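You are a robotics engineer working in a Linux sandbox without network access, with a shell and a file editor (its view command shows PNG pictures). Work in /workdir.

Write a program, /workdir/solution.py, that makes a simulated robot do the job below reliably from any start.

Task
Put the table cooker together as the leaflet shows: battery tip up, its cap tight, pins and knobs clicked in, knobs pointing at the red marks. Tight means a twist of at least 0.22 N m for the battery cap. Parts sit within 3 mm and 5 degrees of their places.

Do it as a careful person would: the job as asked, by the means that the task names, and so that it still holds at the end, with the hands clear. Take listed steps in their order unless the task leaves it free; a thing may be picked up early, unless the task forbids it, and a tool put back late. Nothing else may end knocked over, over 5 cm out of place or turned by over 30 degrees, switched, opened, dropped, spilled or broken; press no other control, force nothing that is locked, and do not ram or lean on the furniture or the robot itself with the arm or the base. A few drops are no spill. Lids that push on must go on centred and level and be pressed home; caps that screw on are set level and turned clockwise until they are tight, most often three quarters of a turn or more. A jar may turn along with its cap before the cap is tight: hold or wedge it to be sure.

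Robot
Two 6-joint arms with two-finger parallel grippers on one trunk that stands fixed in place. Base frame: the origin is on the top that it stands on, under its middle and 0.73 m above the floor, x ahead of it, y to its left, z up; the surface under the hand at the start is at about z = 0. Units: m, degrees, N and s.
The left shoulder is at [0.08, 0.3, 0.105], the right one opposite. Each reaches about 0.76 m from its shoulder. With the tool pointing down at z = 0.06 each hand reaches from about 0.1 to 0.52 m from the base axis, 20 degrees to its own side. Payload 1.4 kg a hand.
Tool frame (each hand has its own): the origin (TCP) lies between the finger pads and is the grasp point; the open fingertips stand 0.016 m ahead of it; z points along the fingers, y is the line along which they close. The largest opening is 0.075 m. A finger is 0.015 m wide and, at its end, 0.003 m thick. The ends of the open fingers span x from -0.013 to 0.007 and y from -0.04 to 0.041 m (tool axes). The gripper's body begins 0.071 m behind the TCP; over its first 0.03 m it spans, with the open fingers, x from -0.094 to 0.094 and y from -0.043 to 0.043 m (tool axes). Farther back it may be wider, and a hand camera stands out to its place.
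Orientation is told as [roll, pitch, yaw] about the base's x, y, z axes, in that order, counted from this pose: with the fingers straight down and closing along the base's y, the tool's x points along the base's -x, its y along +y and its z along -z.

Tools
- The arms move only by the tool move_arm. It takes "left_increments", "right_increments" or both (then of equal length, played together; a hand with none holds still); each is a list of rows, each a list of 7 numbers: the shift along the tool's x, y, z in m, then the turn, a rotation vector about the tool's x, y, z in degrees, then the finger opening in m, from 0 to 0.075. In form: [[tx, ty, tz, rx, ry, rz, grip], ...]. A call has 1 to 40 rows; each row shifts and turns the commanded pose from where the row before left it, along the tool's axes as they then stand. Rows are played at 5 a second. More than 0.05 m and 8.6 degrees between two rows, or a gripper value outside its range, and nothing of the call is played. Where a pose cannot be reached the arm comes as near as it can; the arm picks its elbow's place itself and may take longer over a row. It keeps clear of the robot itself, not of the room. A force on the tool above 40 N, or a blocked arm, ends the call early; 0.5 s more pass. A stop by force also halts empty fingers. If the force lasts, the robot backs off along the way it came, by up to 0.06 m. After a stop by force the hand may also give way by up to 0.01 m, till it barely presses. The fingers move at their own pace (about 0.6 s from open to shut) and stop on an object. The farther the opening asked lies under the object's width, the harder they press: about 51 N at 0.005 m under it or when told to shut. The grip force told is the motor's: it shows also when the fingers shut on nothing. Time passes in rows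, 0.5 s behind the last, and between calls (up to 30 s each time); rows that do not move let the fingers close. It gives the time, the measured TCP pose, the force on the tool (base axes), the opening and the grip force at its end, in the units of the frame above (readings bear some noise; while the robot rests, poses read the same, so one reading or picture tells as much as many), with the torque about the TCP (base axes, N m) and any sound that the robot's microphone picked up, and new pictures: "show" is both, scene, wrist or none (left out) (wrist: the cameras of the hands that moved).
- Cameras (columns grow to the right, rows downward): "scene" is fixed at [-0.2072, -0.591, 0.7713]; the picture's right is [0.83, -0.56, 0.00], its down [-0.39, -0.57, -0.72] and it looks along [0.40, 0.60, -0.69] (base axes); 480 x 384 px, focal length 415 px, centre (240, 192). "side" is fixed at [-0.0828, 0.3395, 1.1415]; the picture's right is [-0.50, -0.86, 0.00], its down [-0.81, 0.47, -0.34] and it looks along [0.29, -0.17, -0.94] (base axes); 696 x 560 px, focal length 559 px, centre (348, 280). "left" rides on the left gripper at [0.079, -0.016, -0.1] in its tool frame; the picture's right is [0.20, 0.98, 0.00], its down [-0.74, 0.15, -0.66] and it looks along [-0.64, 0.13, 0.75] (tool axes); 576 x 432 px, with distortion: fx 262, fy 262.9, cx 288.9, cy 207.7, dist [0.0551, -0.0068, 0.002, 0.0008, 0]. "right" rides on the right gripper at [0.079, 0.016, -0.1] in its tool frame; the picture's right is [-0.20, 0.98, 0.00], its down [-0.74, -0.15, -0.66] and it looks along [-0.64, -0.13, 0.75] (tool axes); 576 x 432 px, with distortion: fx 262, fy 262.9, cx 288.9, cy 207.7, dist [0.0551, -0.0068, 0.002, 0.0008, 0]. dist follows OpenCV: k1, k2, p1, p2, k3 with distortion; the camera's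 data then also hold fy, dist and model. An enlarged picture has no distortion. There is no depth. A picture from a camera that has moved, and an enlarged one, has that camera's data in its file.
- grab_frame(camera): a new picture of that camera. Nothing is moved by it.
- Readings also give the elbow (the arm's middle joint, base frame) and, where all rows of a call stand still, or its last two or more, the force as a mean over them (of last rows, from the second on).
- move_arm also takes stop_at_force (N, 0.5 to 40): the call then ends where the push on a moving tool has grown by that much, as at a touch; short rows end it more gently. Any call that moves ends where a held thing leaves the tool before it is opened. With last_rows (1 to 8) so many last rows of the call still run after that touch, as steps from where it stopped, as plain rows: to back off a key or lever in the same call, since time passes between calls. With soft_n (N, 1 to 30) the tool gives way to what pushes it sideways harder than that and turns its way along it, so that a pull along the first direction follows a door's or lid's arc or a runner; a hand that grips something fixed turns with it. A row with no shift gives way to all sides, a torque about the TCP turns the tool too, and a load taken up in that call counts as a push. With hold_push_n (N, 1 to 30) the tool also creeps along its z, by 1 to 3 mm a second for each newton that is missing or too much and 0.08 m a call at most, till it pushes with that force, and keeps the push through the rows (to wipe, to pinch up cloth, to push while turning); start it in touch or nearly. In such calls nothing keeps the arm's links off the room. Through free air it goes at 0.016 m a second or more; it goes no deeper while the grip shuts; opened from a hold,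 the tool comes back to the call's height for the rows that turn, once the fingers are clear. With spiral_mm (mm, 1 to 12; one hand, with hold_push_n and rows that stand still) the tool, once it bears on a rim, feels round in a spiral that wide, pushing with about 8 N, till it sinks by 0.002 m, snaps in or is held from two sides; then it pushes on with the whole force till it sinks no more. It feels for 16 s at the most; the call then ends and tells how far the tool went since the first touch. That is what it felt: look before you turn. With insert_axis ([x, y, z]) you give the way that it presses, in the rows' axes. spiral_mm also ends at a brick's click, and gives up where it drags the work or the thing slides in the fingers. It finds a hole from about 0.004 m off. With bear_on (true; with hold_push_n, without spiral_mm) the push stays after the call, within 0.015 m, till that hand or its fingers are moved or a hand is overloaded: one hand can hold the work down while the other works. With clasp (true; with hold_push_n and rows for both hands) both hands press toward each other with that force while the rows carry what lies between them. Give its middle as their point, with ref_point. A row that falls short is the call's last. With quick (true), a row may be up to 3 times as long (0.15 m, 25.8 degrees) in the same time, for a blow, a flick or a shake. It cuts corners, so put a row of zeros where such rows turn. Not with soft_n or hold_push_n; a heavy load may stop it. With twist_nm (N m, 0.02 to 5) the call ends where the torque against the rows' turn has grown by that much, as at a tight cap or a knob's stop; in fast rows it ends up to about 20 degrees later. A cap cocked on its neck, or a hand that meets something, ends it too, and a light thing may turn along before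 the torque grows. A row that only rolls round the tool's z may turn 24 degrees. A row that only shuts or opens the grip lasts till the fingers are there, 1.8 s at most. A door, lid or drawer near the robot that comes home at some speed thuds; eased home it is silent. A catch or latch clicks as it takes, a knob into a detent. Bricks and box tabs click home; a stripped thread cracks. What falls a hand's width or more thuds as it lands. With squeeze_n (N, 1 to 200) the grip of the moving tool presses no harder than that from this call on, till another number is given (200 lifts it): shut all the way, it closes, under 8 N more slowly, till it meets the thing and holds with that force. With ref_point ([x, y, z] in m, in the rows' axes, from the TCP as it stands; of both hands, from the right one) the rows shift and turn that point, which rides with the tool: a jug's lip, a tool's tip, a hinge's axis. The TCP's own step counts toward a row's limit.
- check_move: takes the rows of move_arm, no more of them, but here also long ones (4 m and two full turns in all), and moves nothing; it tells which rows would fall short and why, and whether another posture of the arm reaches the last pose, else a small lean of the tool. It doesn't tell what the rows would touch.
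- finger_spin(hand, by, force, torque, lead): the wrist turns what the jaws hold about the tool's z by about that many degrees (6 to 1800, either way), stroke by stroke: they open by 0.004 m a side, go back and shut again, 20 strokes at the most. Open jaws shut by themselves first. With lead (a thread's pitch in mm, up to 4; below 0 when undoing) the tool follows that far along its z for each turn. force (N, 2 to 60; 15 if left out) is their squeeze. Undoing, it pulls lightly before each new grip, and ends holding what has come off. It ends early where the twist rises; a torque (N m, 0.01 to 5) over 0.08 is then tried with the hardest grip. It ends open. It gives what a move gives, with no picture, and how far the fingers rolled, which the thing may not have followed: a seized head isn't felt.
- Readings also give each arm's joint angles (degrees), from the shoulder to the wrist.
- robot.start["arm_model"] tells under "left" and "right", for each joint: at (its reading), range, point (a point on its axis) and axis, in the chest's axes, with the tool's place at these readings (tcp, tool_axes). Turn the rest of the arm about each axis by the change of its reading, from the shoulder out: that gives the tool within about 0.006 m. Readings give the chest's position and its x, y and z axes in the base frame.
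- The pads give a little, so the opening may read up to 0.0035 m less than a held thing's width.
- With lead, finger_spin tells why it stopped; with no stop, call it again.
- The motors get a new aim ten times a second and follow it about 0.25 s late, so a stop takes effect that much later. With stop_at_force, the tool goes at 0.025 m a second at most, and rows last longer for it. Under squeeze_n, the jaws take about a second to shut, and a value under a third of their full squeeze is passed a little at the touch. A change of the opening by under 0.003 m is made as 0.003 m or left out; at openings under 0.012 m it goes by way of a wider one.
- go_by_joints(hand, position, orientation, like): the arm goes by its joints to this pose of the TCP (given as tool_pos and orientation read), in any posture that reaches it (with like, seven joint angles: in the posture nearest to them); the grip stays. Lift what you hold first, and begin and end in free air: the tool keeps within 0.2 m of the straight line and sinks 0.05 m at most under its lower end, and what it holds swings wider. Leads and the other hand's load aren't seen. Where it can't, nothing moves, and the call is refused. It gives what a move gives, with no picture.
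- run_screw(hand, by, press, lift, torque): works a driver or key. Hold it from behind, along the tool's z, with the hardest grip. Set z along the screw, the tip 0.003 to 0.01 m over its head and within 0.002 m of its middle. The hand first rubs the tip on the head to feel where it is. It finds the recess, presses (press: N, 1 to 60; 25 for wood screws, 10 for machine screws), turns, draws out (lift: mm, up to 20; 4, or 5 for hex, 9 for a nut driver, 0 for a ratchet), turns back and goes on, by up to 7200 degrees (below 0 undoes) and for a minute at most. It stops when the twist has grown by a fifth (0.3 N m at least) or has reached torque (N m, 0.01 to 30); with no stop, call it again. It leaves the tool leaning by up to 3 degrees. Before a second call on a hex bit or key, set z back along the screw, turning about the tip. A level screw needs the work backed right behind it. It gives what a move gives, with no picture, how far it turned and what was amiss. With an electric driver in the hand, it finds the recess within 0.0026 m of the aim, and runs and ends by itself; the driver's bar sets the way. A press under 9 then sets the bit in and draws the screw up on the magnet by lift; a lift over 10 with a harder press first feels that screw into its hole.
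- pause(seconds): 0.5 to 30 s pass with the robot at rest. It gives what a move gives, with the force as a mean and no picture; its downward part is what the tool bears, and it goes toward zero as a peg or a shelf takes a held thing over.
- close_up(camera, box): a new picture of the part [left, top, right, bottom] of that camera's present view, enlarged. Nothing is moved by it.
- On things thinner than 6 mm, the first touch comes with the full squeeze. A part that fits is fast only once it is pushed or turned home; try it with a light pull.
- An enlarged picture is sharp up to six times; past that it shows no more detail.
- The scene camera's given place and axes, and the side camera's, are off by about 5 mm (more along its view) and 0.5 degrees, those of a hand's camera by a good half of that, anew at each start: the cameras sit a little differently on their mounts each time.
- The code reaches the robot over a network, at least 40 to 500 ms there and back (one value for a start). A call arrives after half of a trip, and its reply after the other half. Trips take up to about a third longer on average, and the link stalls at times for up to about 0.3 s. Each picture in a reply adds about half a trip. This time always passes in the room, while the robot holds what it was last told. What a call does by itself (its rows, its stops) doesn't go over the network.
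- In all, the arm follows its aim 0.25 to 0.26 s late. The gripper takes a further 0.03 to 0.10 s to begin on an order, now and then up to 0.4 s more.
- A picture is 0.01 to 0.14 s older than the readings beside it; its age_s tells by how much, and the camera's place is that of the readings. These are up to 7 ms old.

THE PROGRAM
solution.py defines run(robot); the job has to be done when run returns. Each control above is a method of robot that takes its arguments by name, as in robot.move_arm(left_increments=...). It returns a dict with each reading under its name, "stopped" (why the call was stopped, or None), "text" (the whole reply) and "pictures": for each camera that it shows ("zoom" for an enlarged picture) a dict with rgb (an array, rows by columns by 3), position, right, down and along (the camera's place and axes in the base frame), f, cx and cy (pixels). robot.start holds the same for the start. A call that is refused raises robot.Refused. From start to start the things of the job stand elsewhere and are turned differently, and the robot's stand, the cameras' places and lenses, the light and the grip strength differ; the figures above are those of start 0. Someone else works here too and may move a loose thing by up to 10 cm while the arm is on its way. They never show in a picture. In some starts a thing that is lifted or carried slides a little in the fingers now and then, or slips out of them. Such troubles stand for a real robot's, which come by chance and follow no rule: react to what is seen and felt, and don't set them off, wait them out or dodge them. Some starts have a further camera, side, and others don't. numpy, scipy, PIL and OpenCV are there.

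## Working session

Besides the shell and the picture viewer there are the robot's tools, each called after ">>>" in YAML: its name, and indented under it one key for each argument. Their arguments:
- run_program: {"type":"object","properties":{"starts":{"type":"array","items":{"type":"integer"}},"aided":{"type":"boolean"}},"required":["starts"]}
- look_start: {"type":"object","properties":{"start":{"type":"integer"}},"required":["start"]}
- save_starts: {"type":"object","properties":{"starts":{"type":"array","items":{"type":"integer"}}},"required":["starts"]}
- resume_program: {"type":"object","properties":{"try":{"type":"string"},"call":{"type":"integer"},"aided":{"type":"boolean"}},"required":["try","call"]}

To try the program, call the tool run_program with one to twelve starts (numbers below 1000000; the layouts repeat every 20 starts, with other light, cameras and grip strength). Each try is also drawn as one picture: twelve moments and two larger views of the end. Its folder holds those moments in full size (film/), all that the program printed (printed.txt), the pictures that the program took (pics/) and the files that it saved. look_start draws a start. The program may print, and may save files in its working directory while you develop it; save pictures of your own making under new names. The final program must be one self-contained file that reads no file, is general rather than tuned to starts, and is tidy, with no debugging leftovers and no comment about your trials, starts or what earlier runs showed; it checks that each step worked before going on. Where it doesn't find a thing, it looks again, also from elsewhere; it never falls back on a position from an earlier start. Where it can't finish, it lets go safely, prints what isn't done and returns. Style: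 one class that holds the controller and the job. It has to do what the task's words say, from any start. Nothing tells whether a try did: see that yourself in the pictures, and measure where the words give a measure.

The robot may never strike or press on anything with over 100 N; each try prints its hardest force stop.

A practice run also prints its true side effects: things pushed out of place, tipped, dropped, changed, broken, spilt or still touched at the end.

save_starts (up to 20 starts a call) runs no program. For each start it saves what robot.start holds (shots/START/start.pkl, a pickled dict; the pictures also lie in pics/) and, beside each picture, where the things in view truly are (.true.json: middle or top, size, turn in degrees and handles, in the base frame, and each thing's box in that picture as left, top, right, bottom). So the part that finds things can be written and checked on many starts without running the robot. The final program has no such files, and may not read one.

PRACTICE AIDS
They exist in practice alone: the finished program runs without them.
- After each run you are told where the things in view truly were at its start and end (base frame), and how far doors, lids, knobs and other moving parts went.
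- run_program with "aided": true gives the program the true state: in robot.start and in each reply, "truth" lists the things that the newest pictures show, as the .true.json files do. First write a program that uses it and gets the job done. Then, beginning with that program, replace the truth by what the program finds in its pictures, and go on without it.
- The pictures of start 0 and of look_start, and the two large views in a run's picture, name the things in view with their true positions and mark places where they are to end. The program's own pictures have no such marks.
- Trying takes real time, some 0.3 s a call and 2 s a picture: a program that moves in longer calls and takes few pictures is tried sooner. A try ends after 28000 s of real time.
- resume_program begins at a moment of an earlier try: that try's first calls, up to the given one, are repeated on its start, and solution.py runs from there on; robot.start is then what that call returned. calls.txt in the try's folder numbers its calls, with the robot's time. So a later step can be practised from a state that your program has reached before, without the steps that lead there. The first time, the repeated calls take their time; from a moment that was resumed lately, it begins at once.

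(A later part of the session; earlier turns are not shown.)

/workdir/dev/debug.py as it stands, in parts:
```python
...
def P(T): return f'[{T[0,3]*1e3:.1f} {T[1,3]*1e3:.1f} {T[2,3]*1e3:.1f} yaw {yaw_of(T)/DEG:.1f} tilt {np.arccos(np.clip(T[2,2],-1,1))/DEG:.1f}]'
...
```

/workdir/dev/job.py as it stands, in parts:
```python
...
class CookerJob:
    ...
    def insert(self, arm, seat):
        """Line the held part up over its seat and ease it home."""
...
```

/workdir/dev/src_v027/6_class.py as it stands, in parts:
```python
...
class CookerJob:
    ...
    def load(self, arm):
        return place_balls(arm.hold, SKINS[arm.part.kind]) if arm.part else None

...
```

View /workdir/runs/027_start187/film.png

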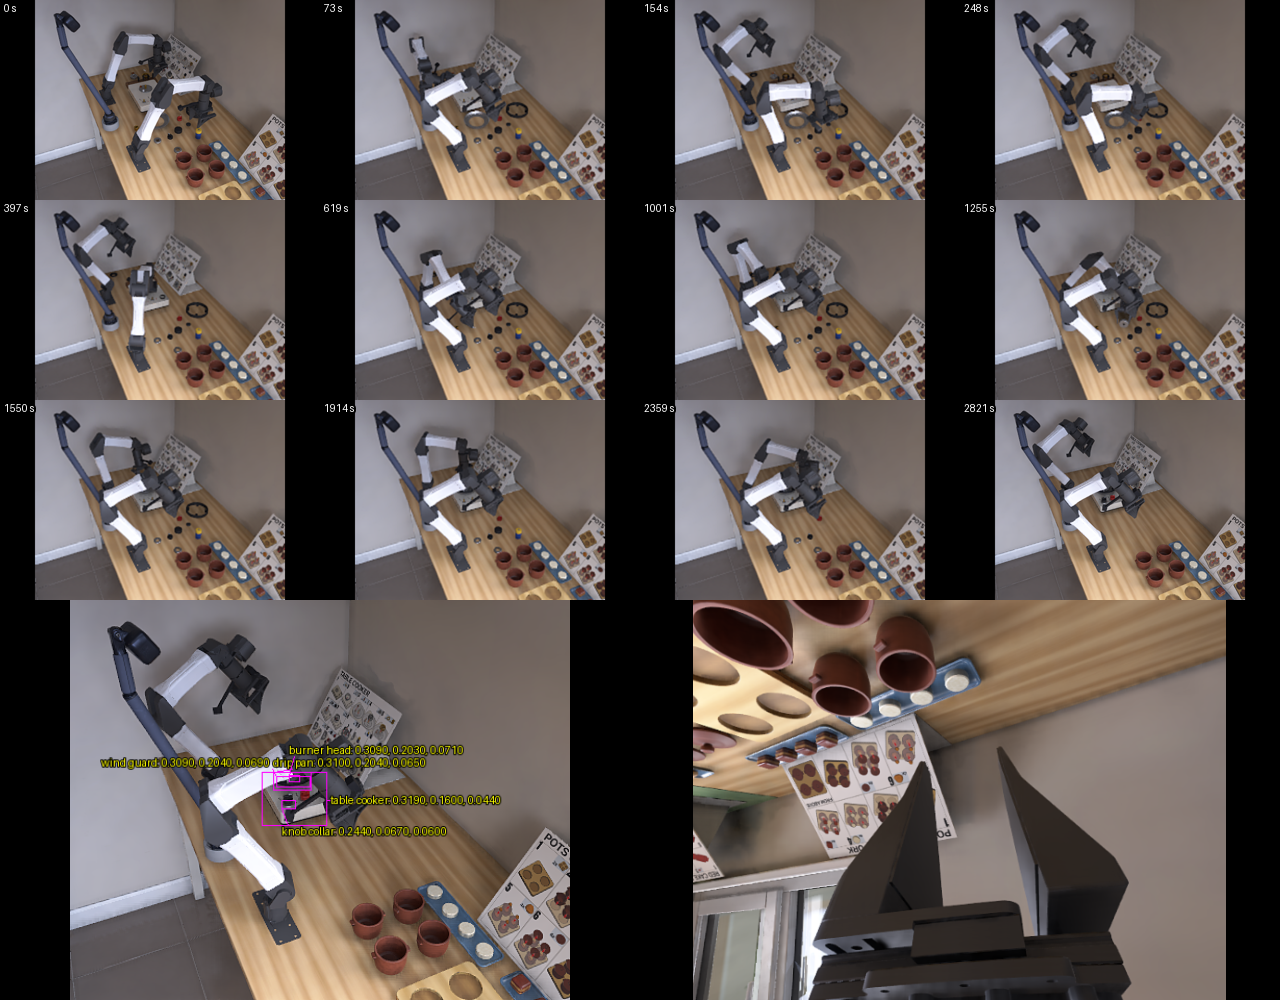

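```bash
cd /workdir/dev; grep -E "STROKE|STOPPED|PLAN turn|PLAN cap|SEATED cap|SEATED batt" ../runs/027_start182/log.txt | cut -c1-210; echo; grep -E "STROKE|PLAN turn|SEATED cap" ../runs/027_start181/log.txt | cut -c1-210;  awk '$1>=395 && $1<=478' ../runs/027_start187/log.txt | grep -E "PLAN|STOPPED|TEXT|press|< feed|< coax|load change|!" | cut -c1-180
```

```text
 741     SEATED battery v741 score 0.68 [ 0.4 -0.4  0.  -0.4  0.4 -0. ]
 741   PLAN cap  left final=True c0.0 t0 [292.8 91.3 0.0 yaw -0.0 tilt 0.0] -> [392.8 219.2 64.0 yaw 59.6 tilt 0.0] cpu 0
 772     SEATED cap v772 score 0.82 [ 0.2 -0.   0.3 -0.   1.  -0. ]
 772   PLAN turn left stroke 150 t0
 785     STROKE True turned 150.4 T [-0.01, 0.61, 0.07] F [7.3, -2.8, 6.6] q [-21.33  14.85  96.05  64.89   0.61  68.68]
 794     STROKE True turned 149.8 T [-0.02, 0.82, 0.07] F [9.8, -2.9, 3.9] q [-21.21  14.96  96.5   64.38   0.73  68.5 ]
 805     STOPPED stopped in row 4 (left hand): the torque grew by the amount asked; the commanded pose is now the measured one
 805     STROKE False turned 2.5 T [-0.19, -0.53, -0.11] F [1.4, 1.4, 1.5] q [ -7.61  15.64  95.33  65.04   0.19 -65.17]
 813     STROKE True turned 149.0 T [-0.23, 0.24, 0.08] F [7.2, -1.2, 3.9] q [-21.39  15.74  95.89  64.87   0.04  66.97]
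 822     STROKE True turned 149.4 T [-0.17, 0.11, 0.12] F [6.9, -1.8, 3.7] q [-21.4   15.62  96.11  64.53   0.37  67.04]
 832     STOPPED stopped in row 9 (left hand): the torque grew by the amount asked; the commanded pose is now the measured one
 832     STROKE False turned 18.4 T [-0.22, -0.28, -0.07] F [1.2, 0.2, 0.3] q [ -8.64  17.96  93.36  64.88   0.39 -50.9 ]
 839     STOPPED stopped in row 5 (left hand): the torque grew by the amount asked; the commanded pose is now the measured one
 839     STROKE False turned 4.6 T [-0.43, -0.65, -0.13] F [2.0, 1.5, 1.9] q [ -7.67  16.26  95.54  64.31   0.09 -62.82]
 845     STOPPED stopped in row 4 (left hand): the torque grew by the amount asked; the commanded pose is now the measured one
 845     STROKE False turned 2.8 T [0.01, 0.02, -0.11] F [1.9, 0.7, 0.9] q [ -7.51  15.53  96.36  64.06   0.26 -66.07]

 758     SEATED cap v758 score 0.71 [ 1.2 -0.1 -0.5 -0.   0.1 -0. ]
 758   PLAN turn left stroke 150 t10
 773     STROKE True turned 149.0 T [0.17, 0.7, 0.09] F [-2.9, 2.7, -0.1] q [-36.79  10.39 101.07  65.8   11.78  69.79]
 781     STROKE True turned 149.1 T [0.22, 0.51, 0.11] F [-3.2, 3.1, -0.2] q [-36.89  10.49 101.27  65.67  11.21  69.6 ]
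 790     STROKE True turned 149.2 T [0.32, 0.71, 0.09] F [-1.4, 0.1, 0.4] q [-36.81  10.37 101.46  65.29  11.84  69.74]
 799     STROKE True turned 149.1 T [0.36, 0.55, 0.1] F [-2.8, 2.0, 0.4] q [-36.84  10.47 101.68  65.2   11.28  69.84]
 808     STROKE False turned 140.5 T [0.09, -0.04, -0.05] F [-0.6, 0.9, 0.3] q [-36.99  10.49 101.78  63.49  10.8   61.06]
 816     STROKE False turned 2.2 T [0.09, 0.11, -0.17] F [0.3, -0.3, -0.9] q [-32.93  10.66 101.44  64.47  -8.57 -72.41]
 822     STROKE False turned 1.4 T [-0.34, -0.35, -0.13] F [-0.2, 0.7, 1.3] q [-32.97  10.6  101.78  64.57  -8.5  -74.59]
 414     < feed 0.007829 cpu 0.2
 414     > press left 28 
 419      pressed F [1.7, 1.3, 24.6] lead [-0.17  3.12  4.7   1.98 24.64  0.46]
 420     < press False cpu 0.0
 424     load change [-0.1  0.   0.   0.   0.3 -0. ] vs plan (tool) [ 1.2  0.3 -0.7] opening 9.5
 468     < feed 0.007663 cpu 0.2
 468     > press left 33 
 474      STOPPED stopped in row 4 (left hand): the arm was blocked; the commanded pose is now the measured one
 474      pressed F [-1.2, 2.2, 3.3] lead [0. 0. 0. 0. 0. 0.]
 475     < press False cpu 0.0
 477    ! insert: RuntimeError('the white pin does not go in')
 477   ! put: RuntimeError('the white pin does not go in')
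 477  ! advance: RuntimeError('the white pin does not go in')
```

```bash
cd /workdir/dev; for d in ../runs/02[1-7]_start*; do grep -q STROKE $d/log.txt && echo "${d##*/} $(grep 'PLAN turn' $d/log.txt | awk '{printf "%s %s %s ",$4,$6,$7}') | $(grep -E 'STROKE|torque grew' $d/log.txt | awk '/STOPPED/{r="r"$6} /STROKE/{s+=$5; printf "%s%s ",$5,(r?"("r")":""); r=""} END{print "= " s}')"; done | sed 's/_start/:/' | cut -c1-200; awk '$1>=794 && $1<=846' ../runs/027_start182/log.txt | grep -vE "sight_seat|STOPPED" | cut -c1-150
```

```text
021:76 left 150 t10  | 149.6 149.1 149.2 149.3 141.0(r19) 0.6(r4) 1.8(r5) = 740.6
021:88 left 140 t20  | 140.4 139.1 138.9 139.1 = 557.5
023:114 left 150 t10  | 148.6 148.9 148.9 149.0 123.1(r14) 0.2(r4) 0.2(r4) = 718.9
023:81 left 150 t10  | 149.2 149.3 149.5 149.8 138.2(r19) 1.9(r5) 1.1(r4) = 739
024:120 left 150 t10  | 148.6 149.1 149.9 149.4 139.4(r19) 2.4(r5) 1.0(r4) = 739.8
024:122 left 150 t10  | 149.6 149.4 149.5 149.3 141.2(r20) 1.2(r4) 1.7(r5) = 741.9
024:125 left 130 t20  | 129.7 129.4 129.2 129.3 129.6 108.5(r6) 0.8(r4) 0.7(r4) = 757.2
024:127 left 150 t10  | 149.1 149.3 149.3 148.9 142.0(r20) 1.0(r4) 1.1(r4) = 740.7
024:133 left 150 t10  | 149.4 149.0 149.5 149.4 148.1 3.1(r4) 2.2(r4) = 750.7
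024:136 left 150 t10 left 150 t10  | 149.2 149.3 148.9 149.1 149.2 149.4 149.3 149.2 149.5 149.2 148.7 148.7 149.1 149.3 143.0(r20) = 2231.1
025:143 left 150 t10  | 148.8 148.9 148.7 149.3 140.8(r20) 1.2(r5) 1.4(r5) = 739.1
025:146 left 150 t10  | 149.5 149.2 149.3 149.4 138.5(r19) 0.9(r4) 1.6(r5) = 738.4
025:149 left 150 t10  | 149.1 148.6 148.7 149.0 141.6(r20) 1.0(r4) 1.2(r4) = 739.2
025:150 left 120 t20  | 120.0 119.7 72.0(r31) 120.7 119.9 119.5 61.9(r27) 3.1(r4) 1.3(r4) = 738.1
025:151 left 130 t20  | 129.6 129.1 128.8 128.9 129.2 88.9(r38) 3.5(r5) 0.6(r4) = 738.6
025:152 left 150 t10  | 149.1 149.3 149.7 96.5(r40) 149.9 37.4(r18) 2.2(r4) 2.0(r4) = 736.1
025:154 left 150 t10  | 148.7 149.2 149.0 149.6 141.7(r20) 0.5(r4) 1.8(r5) = 740.5
025:155 left 150 t20  | 149.1 150.0 149.4 150.0 136.9(r17) 1.7(r4) 1.0(r4) = 738.1
025:158 left 150 t20  | 149.8 149.7 148.8 149.6 137.2(r18) 1.7(r4) 2.5(r5) = 739.3
025:159 left 150 t10  | 149.7 149.2 149.9 149.3 137.7(r18) 1.2(r4) 1.2(r4) = 738.2
027:180 left 150 t10  | 149.5 148.9 149.2 148.9 141.1(r20) 1.2(r4) 0.9(r4) = 739.7
027:181 left 150 t10  | 149.0 149.1 149.2 149.1 140.5(r19) 2.2(r5) 1.4(r4) = 740.5
027:182 left 150 t0  | 150.4 149.8 2.5(r4) 149.0 149.4 18.4(r9) 4.6(r5) 2.8(r4) = 626.9
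027:184 left 150 t10  | 149.1 148.9 149.1 149.1 143.9(r21) 1.4(r4) 1.0(r4) = 742.5
027:185 left 130 t20  | 87.1(r38) 128.8 128.9 128.4 129.3 128.1 4.7(r5) 17.0(r11) 1.9(r5) 0.8(r4) = 755
027:186 left 150 t10  | 149.0 149.4 149.4 149.4 140.3(r19) 1.2(r4) 0.7(r4) = 739.4
027:187 left 150 t10  | 148.8 148.9 149.0 149.0 141.9(r20) 0.6(r4) 1.2(r4) = 739.4
027:188 left 140 t20  | 139.3 139.6 139.9 139.2 139.7 29.7(r15) 4.4(r4) 20.7(r12) 1.5(r5) 1.0(r4) = 755
027:193 left 150 t10  | 149.1 148.7 148.8 149.2 140.7(r19) 1.3(r4) 1.6(r5) = 739.4
027:195 left 150 t20  | 148.1 148.9 149.4 148.1 142.8(r20) 1.2(r4) 1.6(r4) = 740.1
027:196 left 150 t10  | 149.3 149.1 149.7 149.0 143.3(r21) 1.4(r5) 1.1(r4) = 742.9
027:197 left 150 t10  | 149.0 149.0 148.5 149.1 143.8(r21) 1.2(r4) 0.8(r4) = 741.4
 794     STROKE True turned 149.8 T [-0.02, 0.82, 0.07] F [9.8, -2.9, 3.9] q [-21.21  14.96  96.5   64.38   0.73  68.5 ]
 796     grip 64.0 63.6 0.1
 799     settle x2 [ 0.7  1.1 -0.2  0.1 -0.1 -0.3] sag [-0.46 -0.78  0.51 -0.27 -0.06 -0.58]
 802     settle x2 [ 0.4 -0.4  1.8 -0.2  0.2  0.1] sag [-0.62 -0.54  0.46 -0.26  0.02 -0.65]
 804     grip 0.0 44.8 51.0
 805     STROKE False turned 2.5 T [-0.19, -0.53, -0.11] F [1.4, 1.4, 1.5] q [ -7.61  15.64  95.33  65.04   0.19 -65.17]
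 807     grip 64.0 64.0 0.1
 809     settle x2 [-1.2  0.5  0.4 -0.1  0.2  0.7] sag [-0.08 -0.04 -0.51  0.09  0.12  1.  ]
 811     grip 0.0 44.8 51.2
 813     STROKE True turned 149.0 T [-0.23, 0.24, 0.08] F [7.2, -1.2, 3.9] q [-21.39  15.74  95.89  64.87   0.04  66.97]
 815     grip 64.0 63.6 0.1
 818     settle x2 [ 0.5  0.6 -0.5  0.1 -0.   0.8] sag [-0.05 -0.16 -0.46  0.14  0.09  1.  ]
 820     grip 0.0 44.8 50.9
 822     STROKE True turned 149.4 T [-0.17, 0.11, 0.12] F [6.9, -1.8, 3.7] q [-21.4   15.62  96.11  64.53   0.37  67.04]
 824     grip 64.0 63.6 0.0
 826     settle x1 [-0.4  0.4  0.4 -0.1 -0.   0.8] sag [-0.04 -0.07 -0.52  0.16  0.06  1.  ]
 829     settle x2 [-0.4 -0.2 -0.2  0.1 -0.1  0.7] sag [-0.02 -0.19 -0.43  0.01  0.    1.  ]
 831     grip 0.0 44.8 50.9
 832     STROKE False turned 18.4 T [-0.22, -0.28, -0.07] F [1.2, 0.2, 0.3] q [ -8.64  17.96  93.36  64.88   0.39 -50.9 ]
 834     grip 64.0 64.0 0.2
 836     settle x1 [ 0.8 -0.4 -0.3  0.2  0.1 -0.3] sag [-0.05 -0.27 -0.37 -0.04  0.09  0.81]
 838     grip 0.0 44.8 51.0
 839     STROKE False turned 4.6 T [-0.43, -0.65, -0.13] F [2.0, 1.5, 1.9] q [ -7.67  16.26  95.54  64.31   0.09 -62.82]
 841     grip 64.0 64.0 0.1
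 842     settle x1 [-0.8 -0.4  0.3 -0.1  0.1  1.2] sag [-0.03  0.01 -0.67  0.07  0.09  1.  ]
 844     grip 0.0 44.8 51.1
 845     STROKE False turned 2.8 T [0.01, 0.02, -0.11] F [1.9, 0.7, 0.9] q [ -7.51  15.53  96.36  64.06   0.26 -66.07]
```

```bash
cd /workdir/dev; sed -n '/^def leaflet_shape/,/^def /p' src/6_class.py; python - <<'EOF'
import sys,os,glob;sys.path.insert(0,'/workdir/dev');os.chdir('/tmp')
from debug import *
for d in sorted(glob.glob('/workdir/runs/02[57]_start*')):
    f=d+'/ck_survey.pkl'
    if not os.path.exists(f): continue
    st=pickle.load(open(f,'rb'));r=st['room'];L=r.screens[2]
    print(d[-3:],P(r.T),(L.low*1e3).round(),(L.high*1e3).round(),end='\n')
EOF
```

```text
def leaflet_shape(foot, ys):
    """A leaflet and its stand, from the x of its foot and the y of its sides."""
    return block([(foot / MM + x, y / MM, z) for y in ys for x, z in ((0, 0), (149, 257), (160, 257), (170, 0))])


def find_corner(blue, seen):
143 [730.0 571.0 0.0 yaw 0.0 tilt 0.0] [-212. -573.    0.] [ -42. -153.  257.]
146 [732.3 765.8 0.0 yaw -0.2 tilt 0.0] [-197. -598.    0.] [ -27. -178.  257.]
148 [735.0 566.6 0.0 yaw -0.5 tilt 0.0] [-202. -593.    0.] [ -32. -173.  257.]
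149 [723.5 573.2 0.0 yaw 0.2 tilt 0.0] [-202. -583.    0.] [ -32. -163.  257.]
150 [731.0 573.0 0.0 yaw 0.0 tilt 0.0] [-202. -588.    0.] [ -32. -168.  257.]
151 [708.0 578.4 0.0 yaw 1.0 tilt 0.0] [-182. -573.    0.] [ -12. -153.  257.]
152 [730.5 569.8 0.0 yaw -0.2 tilt 0.0] [-192. -568.    0.] [ -22. -148.  257.]
154 [731.5 573.2 0.0 yaw 0.2 tilt 0.0] [-207. -588.    0.] [ -37. -168.  257.]
155 [741.5 567.3 0.0 yaw -0.8 tilt 0.0] [-232. -548.    0.] [ -62. -128.  257.]
157 [734.3 761.8 0.0 yaw -0.2 tilt 0.0] [-202. -588.    0.] [ -32. -168.  257.]
158 [737.5 567.4 0.0 yaw -0.8 tilt 0.0] [-202. -578.    0.] [ -32. -158.  257.]
159 [729.0 626.0 0.0 yaw 0.0 tilt 0.0] [-212. -583.    0.] [ -42. -163.  257.]
180 [626.3 620.7 0.0 yaw 0.2 tilt 0.0] [-202. -593.    0.] [ -32. -173.  257.]
181 [627.0 673.0 0.0 yaw 0.0 tilt 0.0] [-197. -598.    0.] [ -27. -178.  257.]
182 [728.0 759.5 0.0 yaw -0.8 tilt 0.0] [-192. -588.    0.] [ -22. -168.  257.]
184 [732.7 764.6 0.0 yaw -0.5 tilt 0.0] [-207. -543.    0.] [ -37. -123.  257.]
185 [730.5 567.8 0.0 yaw -0.2 tilt 0.0] [-202. -588.    0.] [ -32. -168.  257.]
186 [747.0 758.3 0.0 yaw -0.8 tilt 0.0] [-212. -598.    0.] [ -42. -178.  257.]
187 [729.7 619.8 0.0 yaw -0.2 tilt 0.0] [-217. -508.    0.] [-47. -88. 257.]
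188 [729.0 572.0 0.0 yaw 0.0 tilt 0.0] [-202. -588.    0.] [ -32. -168.  257.]
193 [728.6 773.2 0.0 yaw 0.2 tilt 0.0] [-212. -578.    0.] [ -42. -158.  257.]
195 [736.0 565.6 0.0 yaw -0.5 tilt 0.0] [-227. -543.    0.] [ -57. -123.  257.]
196 [728.4 772.8 0.0 yaw -0.2 tilt 0.0] [-192. -548.    0.] [ -22. -128.  257.]
197 [739.1 764.4 0.0 yaw -0.8 tilt 0.0] [-202. -588.    0.] [ -32. -168.  257.]
```

```bash
cd /workdir; cat solution.py; cat dev/cfg.json 2>/dev/null || cat cfg.json; ls dev/src
```

```text
import sys;sys.path.insert(0,'/workdir/dev')
from dev_run import run
{"limit":6600,"go_on":1}
1_base.py
2_solids.py
3_shapes.py
4_vision.py
5_colour.py
6_class.py
7_survey.py
8_search.py
9a_plan.py
9b_handle.py
```

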